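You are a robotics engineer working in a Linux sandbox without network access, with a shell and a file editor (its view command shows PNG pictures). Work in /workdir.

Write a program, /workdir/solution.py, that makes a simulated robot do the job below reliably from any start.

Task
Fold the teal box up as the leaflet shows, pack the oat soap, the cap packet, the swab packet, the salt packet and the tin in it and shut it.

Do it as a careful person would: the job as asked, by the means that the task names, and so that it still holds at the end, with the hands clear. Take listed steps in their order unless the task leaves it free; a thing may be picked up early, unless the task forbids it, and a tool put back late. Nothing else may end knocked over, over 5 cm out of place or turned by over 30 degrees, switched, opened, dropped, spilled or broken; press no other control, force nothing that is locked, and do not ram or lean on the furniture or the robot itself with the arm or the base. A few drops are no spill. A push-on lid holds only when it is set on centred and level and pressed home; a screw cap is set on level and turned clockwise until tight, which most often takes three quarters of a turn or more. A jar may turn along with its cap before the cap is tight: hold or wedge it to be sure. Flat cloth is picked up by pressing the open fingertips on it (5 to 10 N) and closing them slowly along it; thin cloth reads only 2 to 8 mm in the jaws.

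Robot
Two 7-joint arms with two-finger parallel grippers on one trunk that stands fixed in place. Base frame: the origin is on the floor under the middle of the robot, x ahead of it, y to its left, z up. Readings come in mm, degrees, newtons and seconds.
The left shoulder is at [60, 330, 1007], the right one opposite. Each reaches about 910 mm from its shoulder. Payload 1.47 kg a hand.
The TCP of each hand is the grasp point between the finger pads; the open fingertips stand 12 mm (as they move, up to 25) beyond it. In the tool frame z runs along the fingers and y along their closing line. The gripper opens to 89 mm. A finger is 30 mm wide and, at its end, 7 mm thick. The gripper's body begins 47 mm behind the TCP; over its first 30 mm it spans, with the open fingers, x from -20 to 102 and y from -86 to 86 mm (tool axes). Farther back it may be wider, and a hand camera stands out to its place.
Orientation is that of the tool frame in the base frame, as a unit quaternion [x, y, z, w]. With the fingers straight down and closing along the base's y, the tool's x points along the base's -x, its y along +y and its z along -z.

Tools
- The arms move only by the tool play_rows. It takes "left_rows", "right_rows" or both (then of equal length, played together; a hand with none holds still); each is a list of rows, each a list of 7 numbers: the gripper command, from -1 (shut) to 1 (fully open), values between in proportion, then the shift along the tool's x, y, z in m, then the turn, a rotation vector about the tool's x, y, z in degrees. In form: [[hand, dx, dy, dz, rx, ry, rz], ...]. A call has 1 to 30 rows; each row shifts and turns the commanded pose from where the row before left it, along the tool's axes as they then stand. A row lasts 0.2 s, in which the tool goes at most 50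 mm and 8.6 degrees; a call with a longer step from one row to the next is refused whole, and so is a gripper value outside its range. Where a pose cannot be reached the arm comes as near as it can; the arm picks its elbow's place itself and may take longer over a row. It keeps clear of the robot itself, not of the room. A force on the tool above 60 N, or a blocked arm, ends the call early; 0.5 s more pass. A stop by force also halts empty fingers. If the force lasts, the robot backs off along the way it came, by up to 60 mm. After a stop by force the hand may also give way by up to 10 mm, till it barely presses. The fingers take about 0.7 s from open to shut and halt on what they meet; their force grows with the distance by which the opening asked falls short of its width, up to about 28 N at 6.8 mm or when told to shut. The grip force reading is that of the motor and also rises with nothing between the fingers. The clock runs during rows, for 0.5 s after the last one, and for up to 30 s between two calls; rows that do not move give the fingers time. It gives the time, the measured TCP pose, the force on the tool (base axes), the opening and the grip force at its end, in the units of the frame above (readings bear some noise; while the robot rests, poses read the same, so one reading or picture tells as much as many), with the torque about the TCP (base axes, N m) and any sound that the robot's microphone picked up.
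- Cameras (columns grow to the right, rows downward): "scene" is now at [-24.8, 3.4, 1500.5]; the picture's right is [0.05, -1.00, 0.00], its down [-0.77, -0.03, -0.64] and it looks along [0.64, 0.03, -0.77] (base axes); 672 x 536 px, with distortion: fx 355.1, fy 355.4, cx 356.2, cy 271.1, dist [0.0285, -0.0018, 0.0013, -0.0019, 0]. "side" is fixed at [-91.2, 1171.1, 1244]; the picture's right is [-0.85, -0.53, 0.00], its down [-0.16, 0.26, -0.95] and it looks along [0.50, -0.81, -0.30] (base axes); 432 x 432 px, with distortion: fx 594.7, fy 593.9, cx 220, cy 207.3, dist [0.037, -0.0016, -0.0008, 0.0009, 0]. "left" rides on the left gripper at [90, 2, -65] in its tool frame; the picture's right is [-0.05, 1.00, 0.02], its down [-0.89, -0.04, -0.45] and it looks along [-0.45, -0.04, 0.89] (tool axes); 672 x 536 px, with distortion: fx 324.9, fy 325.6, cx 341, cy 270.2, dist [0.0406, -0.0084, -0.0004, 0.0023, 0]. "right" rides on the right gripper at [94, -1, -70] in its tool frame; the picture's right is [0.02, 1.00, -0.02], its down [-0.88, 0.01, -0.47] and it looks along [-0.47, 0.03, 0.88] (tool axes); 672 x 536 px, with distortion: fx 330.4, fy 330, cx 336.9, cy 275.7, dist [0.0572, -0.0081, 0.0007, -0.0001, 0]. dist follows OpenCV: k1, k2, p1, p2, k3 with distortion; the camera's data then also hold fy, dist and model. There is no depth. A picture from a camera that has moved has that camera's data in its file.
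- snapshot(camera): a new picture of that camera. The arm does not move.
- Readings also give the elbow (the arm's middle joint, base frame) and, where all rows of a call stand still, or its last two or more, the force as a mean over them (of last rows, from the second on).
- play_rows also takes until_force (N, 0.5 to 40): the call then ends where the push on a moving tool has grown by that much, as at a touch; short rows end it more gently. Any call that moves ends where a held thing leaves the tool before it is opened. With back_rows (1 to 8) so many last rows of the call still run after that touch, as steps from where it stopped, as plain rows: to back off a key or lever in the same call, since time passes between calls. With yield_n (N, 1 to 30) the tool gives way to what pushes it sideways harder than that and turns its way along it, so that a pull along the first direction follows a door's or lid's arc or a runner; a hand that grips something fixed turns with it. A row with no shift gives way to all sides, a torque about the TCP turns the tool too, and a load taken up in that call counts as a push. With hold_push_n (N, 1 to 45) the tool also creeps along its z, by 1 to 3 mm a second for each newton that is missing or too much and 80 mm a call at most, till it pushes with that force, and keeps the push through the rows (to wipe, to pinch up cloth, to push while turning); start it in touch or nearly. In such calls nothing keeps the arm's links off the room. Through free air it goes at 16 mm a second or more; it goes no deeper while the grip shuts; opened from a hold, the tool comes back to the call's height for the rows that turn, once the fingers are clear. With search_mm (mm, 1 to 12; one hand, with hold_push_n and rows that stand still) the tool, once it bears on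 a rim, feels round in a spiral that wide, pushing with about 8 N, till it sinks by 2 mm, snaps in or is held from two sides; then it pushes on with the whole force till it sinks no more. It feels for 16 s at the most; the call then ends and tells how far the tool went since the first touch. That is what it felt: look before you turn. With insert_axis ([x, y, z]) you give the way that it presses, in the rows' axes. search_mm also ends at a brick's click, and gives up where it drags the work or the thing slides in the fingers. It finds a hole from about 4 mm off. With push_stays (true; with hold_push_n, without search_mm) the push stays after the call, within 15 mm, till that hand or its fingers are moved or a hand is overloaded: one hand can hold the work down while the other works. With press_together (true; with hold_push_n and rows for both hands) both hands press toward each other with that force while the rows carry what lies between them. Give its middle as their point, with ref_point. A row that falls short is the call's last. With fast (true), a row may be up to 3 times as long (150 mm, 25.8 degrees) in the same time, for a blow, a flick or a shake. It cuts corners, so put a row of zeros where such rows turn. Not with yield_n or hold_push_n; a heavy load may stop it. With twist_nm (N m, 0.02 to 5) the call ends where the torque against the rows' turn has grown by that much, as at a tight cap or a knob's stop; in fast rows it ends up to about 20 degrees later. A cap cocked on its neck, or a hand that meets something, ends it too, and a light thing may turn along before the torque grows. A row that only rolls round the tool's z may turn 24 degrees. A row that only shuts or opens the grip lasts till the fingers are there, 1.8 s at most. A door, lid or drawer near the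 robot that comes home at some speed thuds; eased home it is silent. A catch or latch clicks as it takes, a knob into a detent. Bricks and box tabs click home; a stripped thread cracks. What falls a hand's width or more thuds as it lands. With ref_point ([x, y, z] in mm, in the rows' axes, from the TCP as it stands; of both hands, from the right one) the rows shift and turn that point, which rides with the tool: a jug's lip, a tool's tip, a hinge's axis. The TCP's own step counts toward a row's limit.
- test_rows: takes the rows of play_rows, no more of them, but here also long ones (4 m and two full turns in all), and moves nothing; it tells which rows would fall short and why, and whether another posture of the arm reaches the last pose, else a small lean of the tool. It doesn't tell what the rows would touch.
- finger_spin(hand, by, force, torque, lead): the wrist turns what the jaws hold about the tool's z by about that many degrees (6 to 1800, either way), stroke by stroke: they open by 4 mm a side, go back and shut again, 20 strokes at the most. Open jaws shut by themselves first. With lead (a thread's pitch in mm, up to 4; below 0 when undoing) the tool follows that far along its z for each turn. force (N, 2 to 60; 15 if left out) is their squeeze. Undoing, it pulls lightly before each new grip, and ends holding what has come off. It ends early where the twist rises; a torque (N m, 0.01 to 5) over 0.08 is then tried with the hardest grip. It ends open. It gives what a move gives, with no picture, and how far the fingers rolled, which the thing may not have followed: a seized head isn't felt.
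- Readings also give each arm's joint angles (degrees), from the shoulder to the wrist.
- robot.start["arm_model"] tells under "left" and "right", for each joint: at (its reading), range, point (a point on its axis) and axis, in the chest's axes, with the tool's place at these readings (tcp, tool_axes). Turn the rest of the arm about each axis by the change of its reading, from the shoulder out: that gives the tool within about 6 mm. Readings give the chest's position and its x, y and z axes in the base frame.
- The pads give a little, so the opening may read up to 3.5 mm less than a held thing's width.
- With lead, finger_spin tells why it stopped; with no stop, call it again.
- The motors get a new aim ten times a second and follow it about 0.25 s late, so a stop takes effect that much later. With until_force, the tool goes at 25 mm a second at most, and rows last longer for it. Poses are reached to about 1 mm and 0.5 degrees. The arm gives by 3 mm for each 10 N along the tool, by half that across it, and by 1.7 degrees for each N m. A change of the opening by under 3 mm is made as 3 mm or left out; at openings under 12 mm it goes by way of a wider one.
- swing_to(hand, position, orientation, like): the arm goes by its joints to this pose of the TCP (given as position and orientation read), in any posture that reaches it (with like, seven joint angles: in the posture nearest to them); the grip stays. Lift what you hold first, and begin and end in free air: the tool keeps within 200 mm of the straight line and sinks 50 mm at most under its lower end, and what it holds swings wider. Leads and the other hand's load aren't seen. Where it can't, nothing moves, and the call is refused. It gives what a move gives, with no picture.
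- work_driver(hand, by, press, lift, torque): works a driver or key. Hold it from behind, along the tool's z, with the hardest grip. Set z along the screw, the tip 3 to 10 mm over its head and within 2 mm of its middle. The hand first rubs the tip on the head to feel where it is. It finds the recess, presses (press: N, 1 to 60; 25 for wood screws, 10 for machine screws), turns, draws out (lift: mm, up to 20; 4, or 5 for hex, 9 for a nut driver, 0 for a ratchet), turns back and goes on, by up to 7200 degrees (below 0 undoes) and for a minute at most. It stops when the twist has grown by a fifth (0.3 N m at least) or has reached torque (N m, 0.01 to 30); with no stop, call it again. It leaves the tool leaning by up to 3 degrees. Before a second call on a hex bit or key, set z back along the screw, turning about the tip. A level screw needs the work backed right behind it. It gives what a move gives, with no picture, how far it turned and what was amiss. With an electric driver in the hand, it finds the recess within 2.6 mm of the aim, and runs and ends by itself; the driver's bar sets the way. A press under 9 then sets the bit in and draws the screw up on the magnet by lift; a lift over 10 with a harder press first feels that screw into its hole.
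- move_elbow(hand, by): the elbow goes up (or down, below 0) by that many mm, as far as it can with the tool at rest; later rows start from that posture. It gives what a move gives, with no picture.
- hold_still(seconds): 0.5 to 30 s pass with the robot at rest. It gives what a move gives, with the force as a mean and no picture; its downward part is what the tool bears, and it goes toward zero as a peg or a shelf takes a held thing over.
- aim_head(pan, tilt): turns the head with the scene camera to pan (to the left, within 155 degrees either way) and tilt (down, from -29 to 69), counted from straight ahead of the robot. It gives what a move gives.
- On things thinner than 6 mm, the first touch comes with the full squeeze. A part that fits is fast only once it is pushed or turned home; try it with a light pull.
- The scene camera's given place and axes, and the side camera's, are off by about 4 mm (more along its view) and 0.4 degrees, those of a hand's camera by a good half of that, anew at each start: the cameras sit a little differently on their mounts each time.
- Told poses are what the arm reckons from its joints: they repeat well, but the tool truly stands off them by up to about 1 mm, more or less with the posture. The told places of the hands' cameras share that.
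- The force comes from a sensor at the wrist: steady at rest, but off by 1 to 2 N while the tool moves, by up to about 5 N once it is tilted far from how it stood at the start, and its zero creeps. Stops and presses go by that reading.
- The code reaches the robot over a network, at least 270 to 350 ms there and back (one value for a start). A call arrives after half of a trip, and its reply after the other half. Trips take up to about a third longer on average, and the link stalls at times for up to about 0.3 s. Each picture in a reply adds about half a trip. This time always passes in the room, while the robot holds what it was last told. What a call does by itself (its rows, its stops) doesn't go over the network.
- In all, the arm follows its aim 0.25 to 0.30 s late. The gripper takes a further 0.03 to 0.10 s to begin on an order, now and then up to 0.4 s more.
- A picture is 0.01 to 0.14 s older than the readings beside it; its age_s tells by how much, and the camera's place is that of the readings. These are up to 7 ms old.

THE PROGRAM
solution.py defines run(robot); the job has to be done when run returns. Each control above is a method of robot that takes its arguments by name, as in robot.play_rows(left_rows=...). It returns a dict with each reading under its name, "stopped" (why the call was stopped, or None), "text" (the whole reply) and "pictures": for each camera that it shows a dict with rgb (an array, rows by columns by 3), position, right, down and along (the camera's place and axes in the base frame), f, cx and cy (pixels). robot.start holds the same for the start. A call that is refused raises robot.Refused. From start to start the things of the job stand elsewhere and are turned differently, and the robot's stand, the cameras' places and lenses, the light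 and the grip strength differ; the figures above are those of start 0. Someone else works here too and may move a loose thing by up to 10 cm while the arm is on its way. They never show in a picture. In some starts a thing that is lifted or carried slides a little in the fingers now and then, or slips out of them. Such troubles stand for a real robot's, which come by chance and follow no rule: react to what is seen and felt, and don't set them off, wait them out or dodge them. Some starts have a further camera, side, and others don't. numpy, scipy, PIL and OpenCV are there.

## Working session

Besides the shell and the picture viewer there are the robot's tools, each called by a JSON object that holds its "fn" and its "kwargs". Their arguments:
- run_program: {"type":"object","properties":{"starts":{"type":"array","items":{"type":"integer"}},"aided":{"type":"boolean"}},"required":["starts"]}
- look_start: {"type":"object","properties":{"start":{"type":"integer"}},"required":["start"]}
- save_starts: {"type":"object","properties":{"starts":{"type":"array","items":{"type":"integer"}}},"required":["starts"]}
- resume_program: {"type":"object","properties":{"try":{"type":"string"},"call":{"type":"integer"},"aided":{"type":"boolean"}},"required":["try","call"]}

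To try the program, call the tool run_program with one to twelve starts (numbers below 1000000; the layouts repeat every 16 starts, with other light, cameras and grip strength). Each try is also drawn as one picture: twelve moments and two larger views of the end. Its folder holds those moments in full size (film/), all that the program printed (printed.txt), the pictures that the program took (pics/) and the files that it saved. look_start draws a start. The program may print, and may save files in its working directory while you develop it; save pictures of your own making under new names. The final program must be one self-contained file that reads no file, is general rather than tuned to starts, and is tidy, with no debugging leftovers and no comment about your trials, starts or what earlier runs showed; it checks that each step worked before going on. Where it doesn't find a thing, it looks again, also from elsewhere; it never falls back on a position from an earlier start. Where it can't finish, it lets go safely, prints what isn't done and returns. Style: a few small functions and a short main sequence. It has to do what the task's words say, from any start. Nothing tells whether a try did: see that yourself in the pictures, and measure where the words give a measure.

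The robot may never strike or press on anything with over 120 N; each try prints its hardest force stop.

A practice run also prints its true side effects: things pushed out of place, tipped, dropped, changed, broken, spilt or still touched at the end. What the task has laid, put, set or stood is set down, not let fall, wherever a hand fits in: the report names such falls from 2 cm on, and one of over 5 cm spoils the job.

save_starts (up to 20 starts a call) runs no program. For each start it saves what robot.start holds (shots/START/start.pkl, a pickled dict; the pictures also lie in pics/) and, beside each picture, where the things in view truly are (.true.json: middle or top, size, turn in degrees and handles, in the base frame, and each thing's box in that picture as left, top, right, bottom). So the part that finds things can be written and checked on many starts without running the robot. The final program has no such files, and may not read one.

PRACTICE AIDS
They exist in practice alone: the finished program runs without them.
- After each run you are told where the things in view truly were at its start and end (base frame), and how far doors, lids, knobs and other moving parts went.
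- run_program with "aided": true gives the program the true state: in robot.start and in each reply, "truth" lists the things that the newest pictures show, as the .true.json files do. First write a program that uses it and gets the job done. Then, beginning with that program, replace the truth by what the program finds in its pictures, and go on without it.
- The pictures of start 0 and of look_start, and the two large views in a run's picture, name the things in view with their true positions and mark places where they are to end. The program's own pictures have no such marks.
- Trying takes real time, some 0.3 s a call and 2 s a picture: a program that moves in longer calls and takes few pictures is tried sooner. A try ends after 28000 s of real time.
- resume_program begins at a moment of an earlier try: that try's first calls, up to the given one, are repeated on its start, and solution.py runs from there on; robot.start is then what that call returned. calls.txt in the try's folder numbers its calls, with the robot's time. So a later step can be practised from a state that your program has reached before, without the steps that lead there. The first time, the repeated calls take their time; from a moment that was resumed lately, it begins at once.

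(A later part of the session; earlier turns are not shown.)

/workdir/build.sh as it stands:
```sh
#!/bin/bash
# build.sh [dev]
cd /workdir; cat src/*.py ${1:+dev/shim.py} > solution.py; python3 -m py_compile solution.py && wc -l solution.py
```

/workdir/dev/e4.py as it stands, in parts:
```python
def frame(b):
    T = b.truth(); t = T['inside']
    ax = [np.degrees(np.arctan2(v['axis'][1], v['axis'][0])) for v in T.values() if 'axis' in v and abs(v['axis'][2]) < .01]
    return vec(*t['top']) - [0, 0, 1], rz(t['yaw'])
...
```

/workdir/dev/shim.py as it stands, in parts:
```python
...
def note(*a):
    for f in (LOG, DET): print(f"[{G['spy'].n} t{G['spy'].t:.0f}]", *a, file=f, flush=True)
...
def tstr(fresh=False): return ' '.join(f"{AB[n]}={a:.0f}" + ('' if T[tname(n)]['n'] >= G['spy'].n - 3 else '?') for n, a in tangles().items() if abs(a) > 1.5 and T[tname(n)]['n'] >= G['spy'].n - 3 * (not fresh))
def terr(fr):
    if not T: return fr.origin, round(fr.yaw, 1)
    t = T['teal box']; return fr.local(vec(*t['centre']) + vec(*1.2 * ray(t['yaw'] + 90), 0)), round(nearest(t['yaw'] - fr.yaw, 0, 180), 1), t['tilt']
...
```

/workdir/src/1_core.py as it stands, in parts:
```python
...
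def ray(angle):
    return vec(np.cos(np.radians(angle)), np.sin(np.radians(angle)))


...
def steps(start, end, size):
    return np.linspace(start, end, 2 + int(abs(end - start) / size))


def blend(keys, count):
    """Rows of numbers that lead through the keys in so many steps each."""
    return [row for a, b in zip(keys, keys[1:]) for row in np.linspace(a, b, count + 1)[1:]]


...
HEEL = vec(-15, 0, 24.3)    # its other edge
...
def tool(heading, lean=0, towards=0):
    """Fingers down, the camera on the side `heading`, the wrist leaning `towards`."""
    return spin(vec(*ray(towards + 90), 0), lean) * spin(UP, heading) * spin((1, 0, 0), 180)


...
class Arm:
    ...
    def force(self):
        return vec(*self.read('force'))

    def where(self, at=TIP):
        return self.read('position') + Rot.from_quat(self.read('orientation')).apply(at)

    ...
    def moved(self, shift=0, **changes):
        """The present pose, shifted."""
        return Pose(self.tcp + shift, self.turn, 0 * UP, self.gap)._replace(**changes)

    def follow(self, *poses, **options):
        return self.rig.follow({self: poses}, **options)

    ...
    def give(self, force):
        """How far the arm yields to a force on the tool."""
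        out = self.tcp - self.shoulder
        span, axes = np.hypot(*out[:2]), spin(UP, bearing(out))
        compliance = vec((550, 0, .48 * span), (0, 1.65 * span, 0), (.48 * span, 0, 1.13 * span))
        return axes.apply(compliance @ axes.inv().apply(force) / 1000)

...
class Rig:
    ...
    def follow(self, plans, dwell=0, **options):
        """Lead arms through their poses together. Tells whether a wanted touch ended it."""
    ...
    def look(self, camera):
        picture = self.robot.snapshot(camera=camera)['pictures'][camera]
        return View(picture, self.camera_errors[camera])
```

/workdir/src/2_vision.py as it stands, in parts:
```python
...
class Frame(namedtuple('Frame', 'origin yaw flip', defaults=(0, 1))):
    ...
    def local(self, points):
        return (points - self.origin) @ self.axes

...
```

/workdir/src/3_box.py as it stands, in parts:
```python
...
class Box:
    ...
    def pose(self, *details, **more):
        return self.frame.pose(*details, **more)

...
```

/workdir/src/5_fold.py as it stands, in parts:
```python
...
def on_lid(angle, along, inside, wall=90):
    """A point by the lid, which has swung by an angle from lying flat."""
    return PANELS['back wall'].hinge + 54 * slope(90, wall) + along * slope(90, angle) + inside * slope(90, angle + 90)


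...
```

View /workdir/runs/076_start212/film.png

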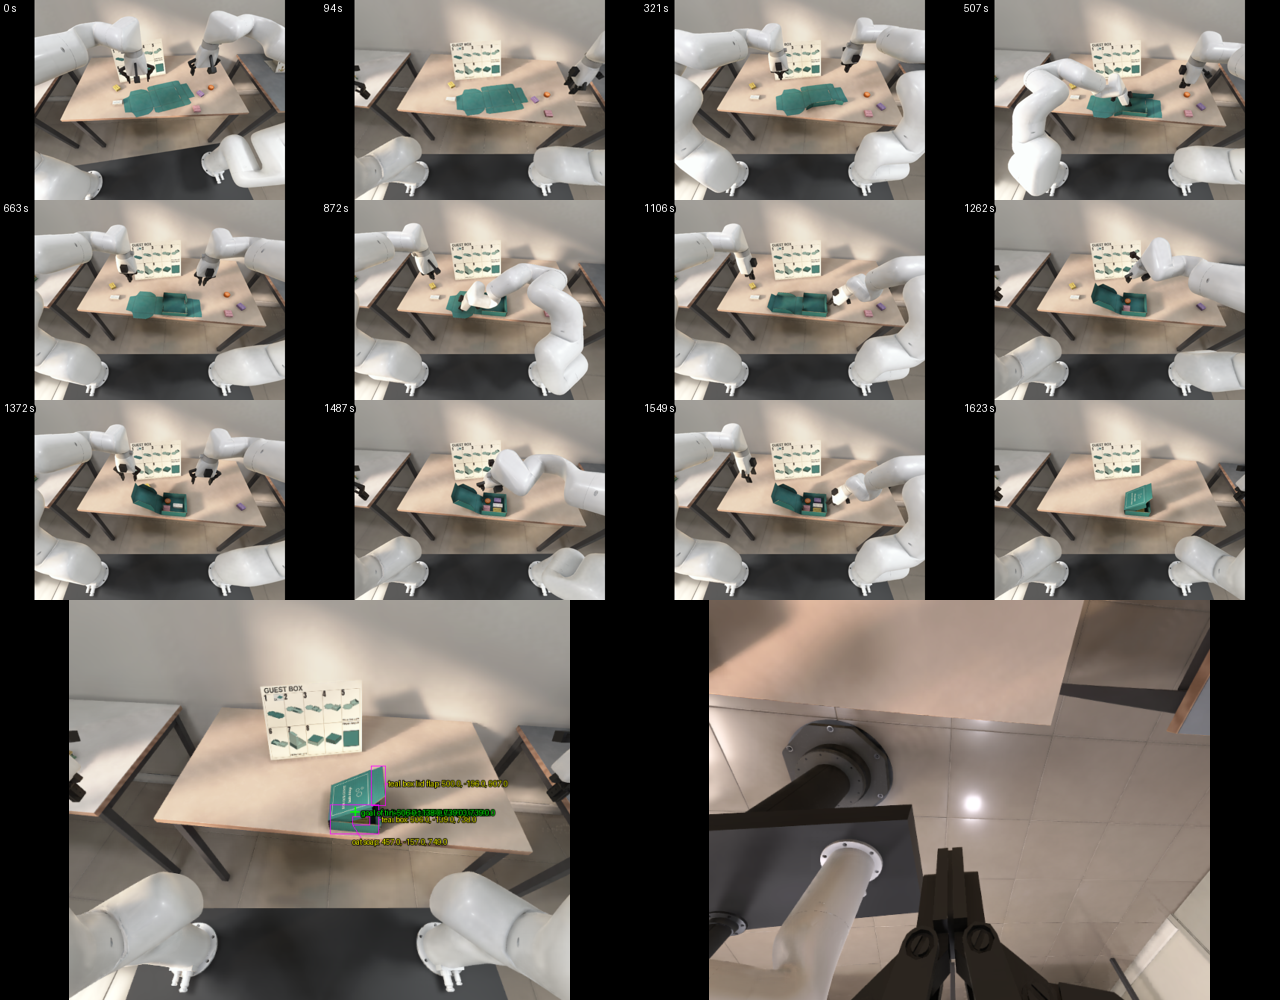

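```bash
cd /workdir && cat dev/det.sh; tail -22 runs/076_start212/log.txt | cut -c1-200; awk '/===== shut/{f=1} f' runs/076_start212/detail.txt | sed 's/ q\[[^]]*\]//g' | cut -c1-220
```

```text
#!/bin/bash
# det.sh run from to [keep-regex]
awk -v a=$2 -v b=$3 '$1+0>=a && $1+0<=b' /workdir/runs/$1/detail.txt | python3 -c "
import sys,re
for l in sys.stdin:
    l=re.sub(r'\b([fn]?[A-Z]+)=(\S+) ',lambda m: m.group(0) if re.fullmatch('${4:-.*}',m.group(1)) else '',l)
    l=re.sub(r' t\d+ \w+/',' ',l).replace('(array(','').replace('),','')
    if not '$5': l=re.sub(r'q\[.*?\]','',l)
    print(' '.join(l.split())[:230])"
[731 t1484] found cap packet 0.96 [  1.6  -0.5 -10.8] [-31.7  53.2  -0.8] -1
[734 t1484] locate 0.0 736 [ 0.7 -0.2] -0.8 err [-1.2  2.7 -0. ] 0.0 0
[734 t1484] ===== check_on tin
[738 t1493] found tin 1.0 [  0.6  -0.7 -11.8] [33.7 48.7 -0.8] -3
[741 t1493] locate 0.0 722 [-0.6  0.2] 0.4 err [-0.6  2.5 -0. ] -0.4 0
[741 t1493] ===== check_on swab packet
[745 t1502] found swab packet 0.97 [ -0.1  -1.4 -10.8] [  0.4 -30.2  -0.8] 90
[748 t1502] locate 0.0 675 [ 0.3 -0.2] 0.3 err [-0.9  2.7 -0. ] -0.7 0
[748 t1502] ===== check_on oat soap
[752 t1511] found oat soap 0.99 [ -0.7  -0.8 -11.8] [-48.4 -24.8  -0.8] 89
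[755 t1511] locate 0.0 724 [-0.1 -0.1] -0.7 err [-0.8  2.7 -0. ] 0.0 0
[755 t1511] ===== check_on salt packet
[759 t1520] found salt packet 0.94 [ -1.5  -1.3 -11.8] [ 44.9 -27.1  -0.8] 90
[762 t1520] locate 0.0 699 [-0.4  0.2] 0.7 err [-0.5  2.6 -0. ] -0.7 0
[762 t1520] ===== look_over box
[769 t1531] locate 0.0 857 [0.5 1.8] -0.6 err [-0.9  0.8 -0. ] -0.1 0
[769 t1531] ===== shut lid
[781 t1548] locate 0.03 861 [-1.  -1.3] 0.3 err [ 0.1  2.1 -0. ] -0.5 0
[801 t1608] locate 0.27 613 [  2.  -19.6] 1.2 err [ 1.5 -3.1 -0. ] -1.7 0
[801 t1608] measure lid 93.0 | fFE=90 FW=90 WT=88 IW=92 LID=60 fW=96 FL=-13 nFE=90 nW=96
[801 t1608] PRINT The box is folded, packed and shut. | fFE=90 FW=90 WT=88 IW=92 LID=60 fW=96 FL=-13 nFE=90 nW=96 
[808 t1622] END fFE=90 FW=90 WT=88 IW=92 LID=60 fW=96 FL=-13 nFE=90 nW=96
[769 t1531] ===== shut lid
770 t1535 stand_by/settle L [ -0. 405.3 239.6] F[ 0. 0.8 -1. ] g68 fFE=90 FW=90 WT=88 IW=92 fW=96 FL=50 nFE=90 nW=96 (array([-0.9,  0.8, -0. ]), -0.1, 0)
772 t1540 hold_ridge/visit R [ 0.3 -134.5 79.9] F[0.3 0.2 1. ] g0 fS=89 fFE=90 FW=90 WT=88 IW=92 FL=50 nS=90 nFE=90 nBE=96 (array([-0.9,  0.8, -0. ]), -0.1, 0)
773 t1541 visit/feel_to R [ -0.4 -134.8 72.1] F[-0.1 0.1 0.4] g0 fS=89 fFE=90 FW=90 WT=88 IW=92 FL=50 nS=90 nFE=90 nBE=96 (array([-0.9,  0.8, -0. ]), -0.1, 0)
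774 t1544 hold_ridge/feel_to R [ -0.4 -91. 59.8] F[ 0.1 -0.3 0.7] g0 fS=89 fFE=90 FW=90 WT=88 IW=92 FL=50 nS=90 nFE=90 nBE=96 (array([-0.9,  0.8, -0. ]), -0.1, 0)
775 t1545 press/bear R [ -2.6 -92. 55. ] F[0.1 0. 0.7] g0 fS=89 fFE=90 FW=90 WT=88 IW=92 FL=50 nS=90 nFE=90 nBE=96 (array([-0.9,  0.8, -0. ]), -0.1, 0)
776 t1546 press/bear R [ -3. -92.3 52. ] F[ 0. -0.1 4.2] g0 fS=89 fFE=90 FW=90 WT=88 IW=92 FL=50 nS=90 nFE=90 nBE=96 (array([-0.9,  0.8, -0. ]), -0.1, 0)
777 t1547 press/bear R [ -3. -92.4 51.9] F[0.4 0.4 7.5] g0 fS=89 fFE=90 FW=90 WT=88 IW=92 FL=50 nS=90 nFE=90 nBE=96 (array([-0.9,  0.8, -0. ]), -0.1, 0)
778 t1548 press/bear R [ -3.1 -92.4 51.8] F[-0.5 -0.1 9.9] g0 fS=89 fFE=90 FW=90 WT=88 IW=92 FL=50 nS=90 nFE=90 nBE=96 (array([-0.9,  0.8, -0. ]), -0.1, 0)
[781 t1548] locate 0.03 861 [-1.  -1.3] 0.3 err [ 0.1  2.1 -0. ] -0.5 0
782 t1557 persist/shut L [ -0.4 234.8 95. ] F[ 0. 0.7 -0.6] g0 fFE=90 FW=90 WT=88 IW=92 fW=96 FL=50 nFE=90 nW=96 (array([ 0.1,  2.1, -0. ]), -0.5, 0)
783 t1563 persist/shut L [ -0.8 4.2 106.5] F[ 0.1 0.8 -0.2] g0 fFE=90 FW=90 WT=88 IW=92 LID=59 fW=96 FL=50 nFE=90 nW=96 (array([ 0.1,  2.1, -0. ]), -0.5, 0)
784 t1569 persist/shut R [ -0.6 -96.7 112.7] F[-0.2 -0.9 0.9] g0 fFE=90 FW=90 WT=88 IW=92 LID=62 fW=96 FL=59 nFE=90 nW=96 (array([ 0.2, 11.2, -0. ]), -0.5, 0)
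785 t1573 persist/shut L [ -0.7 104.2 43.3] F[ 0.1 1.7 -0.6] g0 fFE=90 fBE=90 FW=90 WT=88 IW=92 BW=90 LID=59 FL=74 nBE=96 (array([-0. ,  3.1, -0. ]), -0.5, 0)
786 t1578 persist/shut R [ -0.2 -93. 57.5] F[ 0.2 -1.2 1.1] g0 fFE=90 fBE=90 FW=90 WT=88 IW=92 BW=90 FL=98 nFE=90 nBE=96 (array([-0. ,  3.1, -0. ]), -0.5, 0)
787 t1583 persist/shut L [10.2 14.2 97.8] F[-6.1 26.1 31.8] g0 fFE=90 FW=90 WT=88 IW=92 BW=90 LID=42 FL=102 nFE=90 nW=96 (array([ 10.6, -44.1,  -0. ]), -2.5, 0)
788 t1585 persist/shut R [ -0.6 -152.4 67. ] F[-0.3 -1.7 0.6] g0 fFE=90 FW=90 WT=88 IW=92 BW=86 LID=73 FL=-13 nFE=90 nW=96 (array([  3.1, -39.8,  -0. ]), 0.5, 0)
789 t1591 persist/shut L [-0.3 -1.2 55. ] F[-0.1 1.4 3. ] g0 fBE=90 FW=90 WT=88 IW=92 BW=88 LID=92 FL=-60 nFE=90 nBE=90 (array([  3. , -38.8,  -0. ]), -0.5, 0)
790 t1593 persist/shut L [-0.6 -1.1 84. ] F[ 0.1 0.9 -0.6] g0 fFE=90 FW=90 WT=88 IW=92 LID=74 fW=96 FL=-13 nFE=90 nW=96 (array([  3.5, -22.6,  -0. ]), -0.5, 0)
791 t1595 lift/rise L [ -0.1 -1. 199. ] F[ 0. 0.6 -1.1] g0 fFE=90 FW=90 WT=88 IW=92 LID=60 fW=96 FL=-13 nFE=90 nW=96 (array([  3.5, -22.6,  -0. ]), -0.5, 0)
792 t1597 lift/rise R [ -0.6 -153.5 130.2] F[-0.1 -0.6 0.4] g0 fFE=90 FW=90 WT=88 IW=92 LID=60 fW=96 FL=-13 nFE=90 nW=96 (array([  3.5, -22.6,  -0. ]), -0.5, 0)
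793 t1598 overlook/stand_by R [ 0.2 -140.5 240.2] F[ 0. -0.5 0.2] g0 fBE=89 WT=88 BW=84 LID=60 fW=96 FL=-13 nS=90 nBE=90 nW=96 (array([  3.5, -22.6,  -0. ]), -0.5, 0)
794 t1601 stand_by/settle R [ 0.5 -140.1 239.9] F[-0.3 -0.5 0.6] g0 fBE=89 WT=88 BW=84 LID=60 fW=96 FL=-13 nS=90 nBE=90 nW=96 (array([  3.5, -22.6,  -0. ]), -0.5, 0)
796 t1604 overlook/stand_by L [ 0.2 289.2 241.2] F[ 0.1 0.8 -1. ] g0 fFE=90 FW=90 WT=88 IW=92 LID=60 fW=96 FL=-13 nFE=90 nW=96 (array([  3.5, -22.6,  -0. ]), -0.5, 0)
797 t1607 stand_by/settle L [ 0. 290.3 240.1] F[ 0.3 0.8 -0.8] g0 fFE=90 FW=90 WT=88 IW=92 LID=60 fW=96 FL=-13 nFE=90 nW=96 (array([  3.5, -22.6,  -0. ]), -0.5, 0)
[801 t1608] locate 0.27 613 [  2.  -19.6] 1.2 err [ 1.5 -3.1 -0. ] -1.7 0
[801 t1608] measure lid 93.0 | fFE=90 FW=90 WT=88 IW=92 LID=60 fW=96 FL=-13 nFE=90 nW=96
[801 t1608] PRINT The box is folded, packed and shut. | fFE=90 FW=90 WT=88 IW=92 LID=60 fW=96 FL=-13 nFE=90 nW=96 
802 t1612 withdraw/rise L [ 4.6 310. 262.4] F[ 0.1 0.8 -1. ] g0 fFE=90 FW=90 WT=88 IW=92 LID=60 fW=96 FL=-13 nFE=90 nW=96 (array([ 1.5, -3.1, -0. ]), -1.7, 0)
803 t1616 park/settle L [-226.3 679.6 311.5] F[ 0.2 0.6 -0.7] g0 fFE=90 FW=90 WT=88 IW=92 LID=60 fW=96 FL=-13 nFE=90 nW=96 (array([ 1.5, -3.1, -0. ]), -1.7, 0)
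805 t1618 withdraw/rise R [ -4.3 -120.8 262.3] F[-0. -0.7 0.5] g0 fFE=90 FW=90 WT=88 IW=92 LID=60 fW=96 FL=-13 nFE=90 nW=96 (array([ 1.5, -3.1, -0. ]), -1.7, 0)
806 t1621 park/settle R [-142. -436.9 311.7] F[-0.1 -1.1 0.2] g0 FL=-13 (array([ 1.5, -3.1, -0. ]), -1.7, 0)
[808 t1622] END fFE=90 FW=90 WT=88 IW=92 LID=60 fW=96 FL=-13 nFE=90 nW=96
```

```bash
cd /workdir && awk '/===== shut/{f=1} f' runs/076_start211/detail.txt | sed 's/ q\[[^]]*\]//g' | cut -c1-200; cat dev/off.py
```

```text
[653 t1334] ===== shut lid
654 t1338 stand_by/settle L [ -0.2 405.3 240.3] F[ 1. -0.6 0.8] g66 fFE=90 FW=90 WT=89 IW=90 fW=94 FL=49 nFE=90 nW=94 (array([ 1.1,  0.5, -0.6]), 0.3, 0)
656 t1343 hold_ridge/visit R [ 0.3 -135.4 80.1] F[-0.5 0.1 0.8] g0 fS=89 fFE=90 FW=90 WT=89 IW=90 FL=49 nS=90 nFE=90 nBE=96 (array([ 1.1,  0.5, -0.6]), 0.3, 0)
657 t1344 visit/feel_to R [ 0.1 -135.3 72.4] F[-0.9 0.1 1. ] g0 fS=89 fFE=90 FW=90 WT=89 IW=90 FL=49 nS=90 nFE=90 nBE=96 (array([ 1.1,  0.5, -0.6]), 0.3, 0)
658 t1347 hold_ridge/feel_to R [ 0.5 -90.8 60. ] F[-0.9 -0.3 0.5] g0 fS=89 fFE=90 FW=90 WT=89 IW=90 FL=49 nS=90 nFE=90 nBE=96 (array([ 1.1,  0.5, -0.6]), 0.3, 0)
659 t1348 press/bear R [ -1.6 -90.9 56.9] F[-0.8 -0.2 0.5] g0 fS=89 fFE=90 FW=90 WT=89 IW=90 FL=49 nS=90 nFE=90 nBE=96 (array([ 1.1,  0.5, -0.6]), 0.3, 0)
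660 t1350 press/bear R [ -3.6 -91.8 52.7] F[-0.9 -0.6 0.7] g0 fS=89 fFE=90 FW=90 WT=89 IW=90 FL=49 nS=90 nFE=90 nBE=96 (array([ 1.1,  0.5, -0.6]), 0.3, 0)
661 t1351 press/bear R [ -4.4 -92.5 51.6] F[-1.2 -0.1 6.7] g0 fS=89 fFE=90 FW=90 WT=89 IW=90 FL=49 nS=90 nFE=90 nBE=96 (array([ 1.1,  0.5, -0.6]), 0.3, 0)
662 t1352 press/bear R [ -4.4 -92.5 51.7] F[-0.8 0.2 9.1] g0 fS=89 fFE=90 FW=90 WT=89 IW=90 FL=49 nS=90 nFE=90 nBE=96 (array([ 1.1,  0.5, -0.6]), 0.3, 0)
[665 t1352] locate 0.0 804 [-0.5 -1.1] 0.1 err [ 1.6  1.6 -0.6] 0.2 0
666 t1360 persist/shut L [ 0.1 235.2 93.8] F[ 0.3 -2.1 -0.5] g0 fFE=90 FW=90 WT=89 IW=90 fW=94 FL=49 nFE=90 nW=94 (array([ 1.6,  1.6, -0.6]), 0.2, 0)
667 t1367 persist/shut L [ 0.4 5.1 106.3] F[ 0.4 -0.8 0.1] g0 fFE=90 FW=90 WT=89 IW=90 LID=58 fW=94 FL=49 nFE=90 nW=94 (array([ 1.6,  1.6, -0.6]), 0.2, 0)
668 t1373 persist/shut R [ 0.2 -96.4 112.8] F[-0.3 -0.3 0.6] g0 fFE=90 FW=90 WT=89 IW=90 LID=65 fW=94 FL=68 nFE=90 nW=94 (array([ 1.6,  1.6, -0.6]), 0.2, 0)
669 t1376 persist/shut L [ 0.5 104.5 42.1] F[ 1. 0.6 -0.4] g0 fBE=92 FW=90 WT=89 IW=90 BW=89 LID=61 FL=73 nFE=90 nBE=93 (array([ 1.6,  1.6, -0.6]), 0.2, 0)
670 t1381 persist/shut R [ 0.4 -93.2 57.9] F[-0.3 -0.6 0.5] g0 fFE=90 fBE=92 FW=90 WT=89 IW=90 BW=89 FL=98 nFE=90 nBE=93 (array([ 1.6,  1.6, -0.6]), 0.2, 0)
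671 t1386 persist/shut L [ 1.4 3.6 74.7] F[ 1. -0.3 1.7] g0 fFE=90 FW=90 WT=89 IW=90 LID=80 fW=94 FL=94 nFE=90 nW=94 (array([ 1.6,  2.6, -0.6]), 0.2, 0)
672 t1388 persist/shut R [ -0.1 -153.4 68. ] F[-0.2 0.4 0.1] g0 FW=90 WT=89 IW=90 BW=87 LID=81 fW=94 FL=93 nS=90 nW=94 (array([ 1.6,  2.6, -0.6]), 0.2, 0)
673 t1394 persist/shut L [ 0.8 -0.5 52.8] F[ 1. -0.4 0.9] g0 fS=89 FW=90 WT=89 IW=90 LID=94 fW=94 FL=86 nS=90 nW=94 (array([ 1.6,  2.6, -0.6]), 0.2, 0)
674 t1397 persist/shut L [ 0.9 -1.2 83.2] F[ 0.8 -0.4 0.5] g0 fFE=90 FW=90 WT=89 IW=90 LID=94 fW=94 FL=86 nFE=90 nW=94 (array([ 1.6,  2.6, -0.6]), 0.2, 0)
675 t1398 lift/rise L [ 1.1 -0.7 200.6] F[ 1.1 -0.4 0.4] g0 fFE=90 FW=90 WT=89 IW=90 LID=94 fW=94 FL=86 nFE=90 nW=94 (array([ 1.6,  2.6, -0.6]), 0.2, 0)
676 t1400 lift/rise R [ 0.1 -154.1 130.1] F[-0.4 0.2 -0.1] g0 fFE=90 FW=90 WT=89 IW=90 LID=94 fW=94 FL=86 nFE=90 nW=94 (array([ 1.6,  2.6, -0.6]), 0.2, 0)
677 t1402 overlook/stand_by R [ -0.8 -140.1 239.7] F[-0.5 0. 0. ] g0 fS=89 FW=90 WT=89 IW=90 LID=94 fW=94 FL=86 nS=90 nW=94 (array([ 1.6,  2.6, -0.6]), 0.2, 0)
678 t1404 stand_by/settle R [ -0.7 -139.1 239.7] F[-0.3 0.3 -0.6] g0 fS=89 FW=90 WT=89 IW=90 LID=94 fW=94 FL=86 nS=90 nW=94 (array([ 1.6,  2.6, -0.6]), 0.2, 0)
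680 t1409 stand_by/settle L [ 0. 289.7 239.7] F[ 1. -0.5 0.9] g0 fFE=90 FW=90 WT=89 IW=90 LID=94 fW=94 FL=86 nFE=90 nW=94 (array([ 1.6,  2.6, -0.6]), 0.2, 0)
[684 t1410] locate 0.0 813 [1.3 4.2] 0.5 err [ 0.3 -1.6 -0.6] -0.2 0
[684 t1410] measure lid 88.5 | fFE=90 FW=90 WT=89 IW=90 LID=94 fW=94 FL=86 nFE=90 nW=94
[684 t1410] PRINT The box is folded, packed and shut. | fFE=90 FW=90 WT=89 IW=90 LID=94 fW=94 FL=86 nFE=90 nW=94 
685 t1416 park/settle L [ -4.5 680.9 299.3] F[ 1.2 -0.2 0.9] g0 fFE=90 FW=90 WT=89 IW=90 LID=94 fW=94 FL=86 nFE=90 nW=94 (array([ 0.3, -1.6, -0.6]), -0.2, 0)
687 t1420 park/settle R [ -86.5 -435.5 299.5] F[-0.3 0. -0.3] g0 WT=89 (array([ 0.3, -1.6, -0.6]), -0.2, 0)
[689 t1421] END fFE=90 FW=90 WT=89 IW=90 LID=94 fW=94 FL=86 nFE=90 nW=94
import glob, pickle, time, json, sys
for f in sorted(glob.glob('/workdir/src/*.py')): exec(compile(open(f).read(), f, 'exec'))
np.set_printoptions(suppress=True, precision=1, linewidth=200)
NAMES=('oat soap', 'cap packet', 'swab packet', 'salt packet', 'tin')
def survey(n):
    D = pickle.load(open(f'/workdir/data/s{n}.pkl', 'rb'))
    M = {c: np.zeros(7) for c in ('left', 'right', 'scene')}
    for d in D: d['view'] = View(d['pic'], M[d['cam']])
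    return D, M, D[0]['truth']
def true_frame(T):
    ax=[]; 
    for k,t in T.items():
        if 'axis' in t: ax.append(nearest(bearing(t['axis']),T['teal box']['yaw'],90))
    P={'lid':(0,223.5),'lid flap':(0,329.9),'back wall':(0,113),'front wall':(0,-115.3),'wall top':(0,-144.7),'inner wall':(0,-173.3),'left side':(-110,-1.1),'right side':(110,-1.1)}
    A=np.array([P[k] for k in P if 'teal box '+k in T]); B=np.array([T['teal box '+k]['centre'][:2] for k in P if 'teal box '+k in T])
    a=(A-A.mean(0))@[1,1j]; b=(B-B.mean(0))@[1,1j]; yaw=np.degrees(np.angle((b*a.conj()).sum()))
    o=B.mean(0)-spin(UP,yaw).apply([*A.mean(0),0])[:2]
    z=(T['teal box']['centre'][2]+sum(T['teal box']['foot_top_z']))/3
    return Frame(vec(*o,z),nearest(yaw,0,180),1 if abs(yaw)<90 else -1)

def calibrated(n):
    D,M,T=survey(n); C=pickle.load(open('/workdir/data/cal.pkl','rb'))
    for k in M: M[k][:]=C[n][1][k]
    return D,T,Frame(*C[n][0])

def rec(run):
    d = glob.glob(f'/workdir/runs/{run}')[0]
    R, E = pickle.load(open(d + '/rec.pkl', 'rb'))
    for r in R: r['E'] = E
    return R
def view(r):
    p = dict(r['pic']); p['rgb'] = cv2.imdecode(p['rgb'], 1); return View(p, r['E'][r['cam']])
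def sheet(ims, cols, sc=.5, labels=None):
    ims = [cv2.resize(np.ascontiguousarray(i[..., ::-1]), None, fx=sc, fy=sc, interpolation=cv2.INTER_AREA) for i in ims]
    for i, l in zip(ims, labels or []): cv2.putText(i, str(l), (4, 14), 0, .45, (0, 0, 255), 1)
    ims += [ims[0] * 0] * (-len(ims) % cols)
    cv2.imwrite('/workdir/tmp/a.png', np.vstack([np.hstack(ims[i:i + cols]) for i in range(0, len(ims), cols)]))
def draw(r, frame=None, angles=None):
    v = view(r); im = np.ascontiguousarray(v.picture['rgb']).copy()
    fr = frame or Frame(*r['box'][0])
    for f in box_faces(angles or r['box'][1]): cv2.polylines(im, [np.int32(np.clip(v.project(fr.world(f)), -3000, 3000))], True, (255, 0, 0), 1)
    return im
def show(run, ns, cols=3, sc=.6):
    R = [r for r in rec(run) if r['n'] in ns]
    sheet([draw(r) for r in R], cols, sc, [f"{r['n']} {r['cam']}" for r in R])
def tang(r, name):
    T = r['truth']; far, near = ('right', 'left') if abs(T['teal box']['yaw']) < 90 else ('left', 'right')
    t = T.get('teal box ' + name.replace('far', far).replace('near', near).replace('wing', 'lid wing').replace('flap', 'lid flap'))
    return t['now'] if t else np.nan
class FakeRig: arms = (0, 1)
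def fake_box(r):
    b = Box(FakeRig, None, Frame(*r['box'][0])); b.angles.update(r['box'][1])
    if r.get('site'): s = r['site']; b.site = Site(Frame(*s[0]), s[1], Frame(*s[2]), Frame(*s[3]), s[4])
    return b
def terr(r, fr):
    t = r['truth']['teal box']; return np.r_[fr.local(vec(*t['centre']) + vec(*1.2 * ray(t['yaw'] + 90), 0))[:2], nearest(t['yaw'] - fr.yaw, 0, 180)]
```

```bash
cd /workdir && cat dev/res.py dev/ed.py; cat tmp/c.py; sed -n '765,772p' runs/076_start212/calls.txt | cut -c1-150
```

```text
# res.py RUN CALL codefile : solution.py = src + shim + stub that goes on from that call
import sys,pickle,glob,subprocess,numpy as np
run,call,code=sys.argv[1],int(sys.argv[2]),open(sys.argv[3]).read()
R,E=pickle.load(open(f'/workdir/runs/{run}/rec.pkl','rb'))[:2]
ok=[r for r in R if r['box']]
r=([r for r in ok if r['n']>call] or ok[-1:])[0]
b=([x for x in ok if x['n']<=call] or [r])[-1]
def lit(x):
    if isinstance(x,np.ndarray): return f'np.array({x.tolist()})'
    if isinstance(x,dict): return '{'+', '.join(f'{k!r}: {lit(v)}' for k,v in x.items())+'}'
    if isinstance(x,(tuple,list)): return '('+''.join(lit(v)+', ' for v in x)+')'
    return repr(x.item() if isinstance(x,np.generic) else x)
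subprocess.run(['/workdir/build.sh','dev'])
s=r.get('site')
open('/workdir/solution.py','a').write(f'''
def run(robot):
    G['spy'] = robot = Spy(robot); robot.n = {call}; G['rig'] = rig = Rig(robot)
    for k, v in {lit(E)}.items(): rig.camera_errors[k][:] = v
    G['box'] = box = Box(rig, {f"Site(Frame(*{lit(s[0])}), {lit(s[1])}, Frame(*{lit(s[2])}), Frame(*{lit(s[3])}), {lit(s[4])})" if s else None}, Frame(*{lit(r['box'][0])})); box.angles.update({lit(b['box'][1])})
    def go_on(first, last=None):
        P = plan(box); N = [f.__name__ + ' ' + n for f, n in P]
        for step, name in P[N.index(first):last and N.index(last) + 1]: persist(robot, partial(step, box, name), partial(resume, box, name))
    for arm in rig.arms:
        if arm.gap < 15: arm.gap = 0
        if np.linalg.norm(arm.force()) > 3: arm.tcp = arm.tcp - arm.give(arm.force())
    try:
'''+''.join('        '+l+'\n' for l in code.strip().split('\n'))+'''    except Exception: note(traceback.format_exc()[-700:], tstr())
    finish()
''')
import glob
def sub(a, b):
    hits = [f for f in glob.glob('/workdir/src/*.py') + ['/workdir/dev/shim.py', '/workdir/dev/res.py'] if a in open(f).read()]
    assert len(hits) == 1 and open(hits[0]).read().count(a) == 1, (hits, a)
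    s = open(hits[0]).read(); open(hits[0], 'w').write(s.replace(a, b))
def cut(a, z, b):
    f, = [f for f in glob.glob('/workdir/src/*.py') if a in open(f).read()]
    s = open(f).read(); i = s.index(a); j = s.index(z, i); open(f, 'w').write(s[:i] + b + s[j:])
rig.withdraw()
765 1529.6 s swing_to
766 1530.9 s hold_still
767 1531.1 s snapshot
768 1531.6 s snapshot
769 1532.1 s snapshot
770 1535.0 s swing_to
771 1536.2 s hold_still
772 1540.1 s play_rows
```

```bash
cd /workdir && cat > tmp/c.py <<'EOF'
def push(angle, along, lean):
    return box.pose(on_lid(angle, along, -1), tool(90, lean, 90), HEEL, pace=8)
def steer(angle, flap, wall=90):
    return box.pose(on_lid(angle, *((166.7, 0) + 32 * ray(flap) + ray(flap - 90)), wall), tool(-90, 8, -90), HEEL)
def back_stop(y, z):
    return box.pose((0, y, z), tool(90, 5, 90), HEEL, pace=20)
def see(tag):
    for c in 'left', 'right', 'scene': rig.look(c)
    note(tag, tstr(True), terr(box.frame), box.frame.local(front.where(HEEL)), front.force() @ box.frame.axes, rear.force() @ box.frame.axes)
rear, front = box.rear, box.front
front.follow(front.moved(front.give(1.3 * front.force()), pace=6), box.pose((0, -160, 75), tool(-90, 30, -90)),
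             box.pose((0, -160, 160), tool(-90, 8, -90), pace=25), *[steer(150, a) for a in steps(20, 76, 10)])
see('flap')
rear.follow(box.pose((0, 30, 125), tool(90, 25, 90), HEEL, pace=20), back_stop(108, 100), back_stop(108, 44),
            back_stop(89, 44)._replace(pace=5))
see('stop')
way = (150, 76, 90), (152, 90, 88), (156, 100, 88), (162, 100, 88), (167, 98, 88)
for i in range(4):
    front.follow(*[steer(*row) for row in blend(way[i:i+2], 5)])
    see(way[i+1])
EOF
python3 dev/res.py 076_start212 783 tmp/c.py
```

```text
1410 solution.py
```

{"fn": "resume_program", "kwargs": {"try": "076_start212", "call": 783, "aided": true}}

```text
start 212: the program ran to its end; ended at 1594 s after 26 calls; force stops 0; side effects: none; picture: runs/077_start212/film.png
truly, at the start (base frame, mm): teal box middle [592.0, -180.0, 738.0], turned 9.0 degrees; oat soap middle [724.0, 234.0, 747.0], turned -143.0 degrees; teal box inside top [591.0, -179.0, 739.0], turned 9.0 degrees; cap packet middle [424.0, -362.0, 746.0], turned 85.0 degrees; swab packet middle [567.0, 217.0, 746.0], turned 88.0 degrees; salt packet middle [560.0, -439.0, 747.0], turned 28.0 degrees; tin middle [611.0, -552.0, 747.0], turned -173.0 degrees; teal box left lid wing middle [456.0, 30.0, 738.0], turned to 0.0 degrees (shut 90.0, open 0.0); teal box left front ear middle [500.0, -310.0, 738.0], turned to -0.0 degrees (shut 90.0, open 0.0); teal box lid middle [557.0, 42.0, 738.0], turned to 0.0 degrees (shut 90.0, open 0.0); teal box left back ear middle [465.0, -85.0, 738.0], turned to 0.0 degrees (shut 90.0, open 0.0); teal box left side middle [482.0, -197.0, 738.0], turned to -0.0 degrees (shut 90.0, open 0.0); teal box front wall middle [609.0, -293.0, 738.0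], turned to -0.0 degrees (shut 90.0, open 0.0); teal box back wall middle [574.0, -67.0, 738.0], turned to -0.0 degrees (shut 90.0, open 0.0); teal box wall top middle [613.0, -322.0, 738.0], turned to -0.0 degrees (shut 90.0, open 0.0); teal box lid flap middle [541.0, 147.0, 738.0], turned to 0.0 degrees (shut 90.0, open 0.0)
truly, at the end (base frame, mm): teal box middle [498.0, -118.0, 738.0], turned -10.0 degrees; oat soap middle [681.0, -158.0, 747.0], turned -141.0 degrees; teal box inside top [498.0, -117.0, 739.0], turned -10.0 degrees; cap packet middle [475.0, -60.0, 748.0], turned 84.0 degrees; swab packet middle [503.0, -145.0, 748.0], turned -96.0 degrees; salt packet middle [549.0, -147.0, 749.0], turned 83.0 degrees; tin middle [544.0, -70.0, 749.0], turned 114.0 degrees; teal box back wall middle [518.0, -6.0, 738.0], turned to 0.0 degrees (shut 90.0, open 0.0); teal box right front ear middle [538.0, -215.0, 767.0], turned to 82.1 degrees (shut 90.0, open 0.0); teal box left back ear middle [458.0, -27.0, 765.0], turned to 94.6 degrees (shut 90.0, open 0.0); teal box right back ear middle [569.0, -44.0, 767.0], turned to 87.9 degrees (shut 90.0, open 0.0); teal box front wall middle [478.0, -230.0, 738.0], turned to 0.1 degrees (shut 90.0, open 0.0); teal box left front ear middle [429.0, -191.0, 765.0], turned to 91.9 degrees (shut 90.0, open 0.0); teal box wall top middle [472.0, -259.0, 738.0], turned to -0.0 degrees (shut 90.0, open 0.0); teal box inner wall middle [467.0, -288.0, 738.0], turned to 0.0 degrees (shut 90.0, open 0.0); teal box right side middle [582.0, -133.0, 765.0], turned to 84.8 degrees (shut 90.0, open 0.0)
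truly, parts that move: teal box left lid wing turns from 90 (shut) to 0 (open) degrees: 0 at the start, 0 to 0.2 on the way, 0.2 at the end; teal box left front ear turns from 90 (shut) to 0 (open) degrees: -0 at the start, -42.4 to 161 on the way, 91.9 at the end; teal box lid turns from 90 (shut) to 0 (open) degrees: 0 at the start, -0.1 to 0 on the way, -0 at the end; teal box left back ear turns from 90 (shut) to 0 (open) degrees: 0 at the start, -42.4 to 168.8 on the way, 94.6 at the end; teal box left side turns from 90 (shut) to 0 (open) degrees: -0 at the start, -0 to 153.4 on the way, 88.7 at the end; teal box front wall turns from 90 (shut) to 0 (open) degrees: -0 at the start, -0 to 0.1 on the way, 0.1 at the end; teal box back wall turns from 90 (shut) to 0 (open) degrees: -0 at the start, -0 to 0.4 on the way, 0 at the end; teal box wall top turns from 90 (shut) to 0 (open) degrees: -0 at the start, -0 to 0.1 on the way, -0 at the end
```

```bash
cd /workdir; dev/det.sh 076_start217 122 137 'nS' q; dev/det.sh 076_start208 123 160 'nS' 
```

```text
125 settle R [ 0.2 -255. 239.6] F[0.4 0.1 0.1] g89 q[17, -44, 1, 145, 0, 78, 50] [-1.7, 0.2, -0.6] 0.5, 0)
127 visit L [52.5 40.8 87.1] F[0.1 0.1 0.1] g0 q[26, 30, 2, 96, 31, 60, 67] [-1.7, 0.2, -0.6] 0.5, 0)
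128 feel_to L [52.9 40.6 15.2] F[-0.4 0. 0.1] g0 q[26, 37, 4, 97, 33, 53, 63] [-1.7, 0.2, -0.6] 0.5, 0)
129 bear L [49.4 41.5 6.6] F[-0.9 -1. 17.2] g0 q[25, 37, 4, 99, 34, 50, 61] [-1.7, 0.2, -0.6] 0.5, 0)
130 bear L [49.3 41.6 6.4] F[-1. -0.9 31.4] g0 q[25, 37, 4, 100, 34, 50, 60] [-1.7, 0.2, -0.6] 0.5, 0)
133 visit R [-153.1 37.1 116.1] F[ 0.1 -0. 0.2] g0 q[27, 11, 28, 118, -3, 52, 90] [-1.7, -0.3, -0.6] 0.4, 0)
134 withdraw R [-153.2 38.3 116.5] F[0.2 0.2 0.3] g0 q[27, 12, 28, 117, -3, 53, 90] [-1.7, -0.3, -0.6] 0.4, 0)
135 withdraw R [-153.8 37.9 116. ] F[0.2 0.2 0.1] g16 q[27, 12, 28, 117, -3, 52, 90] [-1.7, -0.3, -0.6] 0.4, 0)
136 rise R [-153.2 38. 145.4] F[0.1 0.1 0.5] g16 q[27, 9, 28, 115, -2, 57, 89] [-1.7, -0.3, -0.6] 0.4, 0)
137 withdraw R [-153. 38. 145.2] F[ 0.2 -0.3 0.2] g16 q[27, 9, 28, 115, -2, 57, 89] [-1.7, -0.3, -0.6] 0.4, 0)
124 settle R [ 0.3 -255.2 240.8] F[-0.3 0.3 -0.4] g89 [ 0.3, -0.6, 0.2] -0.2, 0)
126 visit L [51.3 41.3 87.2] F[ 0.2 0.6 -0.3] g0 [ 0.3, -0.6, 0.2] -0.2, 0)
127 feel_to L [51.2 40.2 15.9] F[ 0.1 0.5 -0.2] g0 [ 0.3, -0.6, 0.2] -0.2, 0)
128 bear L [48.8 43.6 7.5] F[-0.8 -1.5 16.8] g0 [ 0.3, -0.6, 0.2] -0.2, 0)
129 bear L [48.7 43.7 7.4] F[-1.1 0.5 30.7] g0 [ 0.3, -0.6, 0.2] -0.2, 0)
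132 visit R [-159.5 49.6 80.7] F[ 0.2 0.4 -0.2] g0 [0.5, 0.1, 0.2] -0.2, 0)
133 feel_to R [-159.4 49.8 4. ] F[ 0.2 0.4 -0.2] g0 [0.5, 0.1, 0.2] -0.2, 0)
134 catch_edge R [-159.1 49.8 -0.5] F[-0.2 0.3 -0.2] g0 [0.5, 0.1, 0.2] -0.2, 0)
135 catch_edge R [-159. 49.8 -0.6] F[-2.6 -0.4 5.5] g0 [0.5, 0.1, 0.2] -0.2, 0)
136 bear R [-155.8 49.5 -0.4] F[-0.5 1. 1.4] g0 [0.5, 0.1, 0.2] -0.2, 0)
137 bear R [-152.2 49.3 -0.6] F[-2.5 0.2 3.6] g0 [0.5, 0.1, 0.2] -0.2, 0)
138 bear R [-152.2 49.3 -0.5] F[-8.1 -0.3 5.2] g0 [0.5, 0.1, 0.2] -0.2, 0)
139 bear R [-152. 49.2 -0.4] F[-8.8 0.4 4. ] g0 [0.5, 0.1, 0.2] -0.2, 0)
140 prise R [-149.6 49. 14.2] F[-8.3 1.1 -0.7] g0 nS=15 [1. , 1. , 0.2] -0.2, 0)
141 prise R [-155.8 49.8 4.3] F[0.2 0.2 0. ] g0 [1. , 1. , 0.2] -0.2, 0)
142 catch_edge R [-156.1 50.2 -0.6] F[ 1.3 -0.3 1.8] g0 [1. , 1. , 0.2] -0.2, 0)
143 catch_edge R [-156.2 50.3 -0.6] F[-0.4 -1.6 7.7] g0 [1. , 1. , 0.2] -0.2, 0)
144 bear R [-153. 49. -0.4] F[-1.3 0.7 2.7] g0 [1. , 1. , 0.2] -0.2, 0)
145 bear R [-151.8 48.6 -0.3] F[-7.5 -0.8 5.1] g0 [1. , 1. , 0.2] -0.2, 0)
146 bear R [-151.7 48.6 -0.1] F[-9.7 0.2 4.4] g0 [1. , 1. , 0.2] -0.2, 0)
147 prise R [-118.8 47.6 47.5] F[ 0.2 0.6 -0.2] g0 nS=8 [1. , 1. , 0.2] -0.2, 0)
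148 prise R [-156.6 50.2 2.8] F[0.4 0.3 0. ] g0 nS=8 [1. , 1. , 0.2] -0.2, 0)
151 push_over R [-62.2 -19.9 16.7] F[ 0.4 0.4 -0.2] g0 nS=8 [ 3.4, -0.1, 0.2] 1.0, 0)
152 push_over R [-62.2 -19.9 16.7] F[ 0.3 0.3 -0.3] g0 nS=8 [ 3.4, -0.1, 0.2] 1.0, 0)
153 push_over R [-118.3 -20. 35.4] F[0.4 0.4 0.1] g0 nS=8 [ 3.4, -0.1, 0.2] 1.0, 0)
154 rise R [-118.2 -19.8 110.3] F[ 0.2 0.1 -0.1] g0 nS=8 [ 3.4, -0.1, 0.2] 1.0, 0)
156 rise R [-118.3 -20.1 170.1] F[ 0.3 0.5 -0.2] g0 nS=8 [ 3.4, -0.1, 0.2] 1.0, 0)
158 rise R [-118.9 -20.1 256.1] F[ 0. 0.3 -0.2] g0 nS=8 [ 3.4, -0.1, 0.2] 1.0, 0)
159 settle R [-489.4 -406.7 306.3] F[0.2 0.4 0. ] g0 nS=8 [ 3.4, -0.1, 0.2] 1.0, 0)
```

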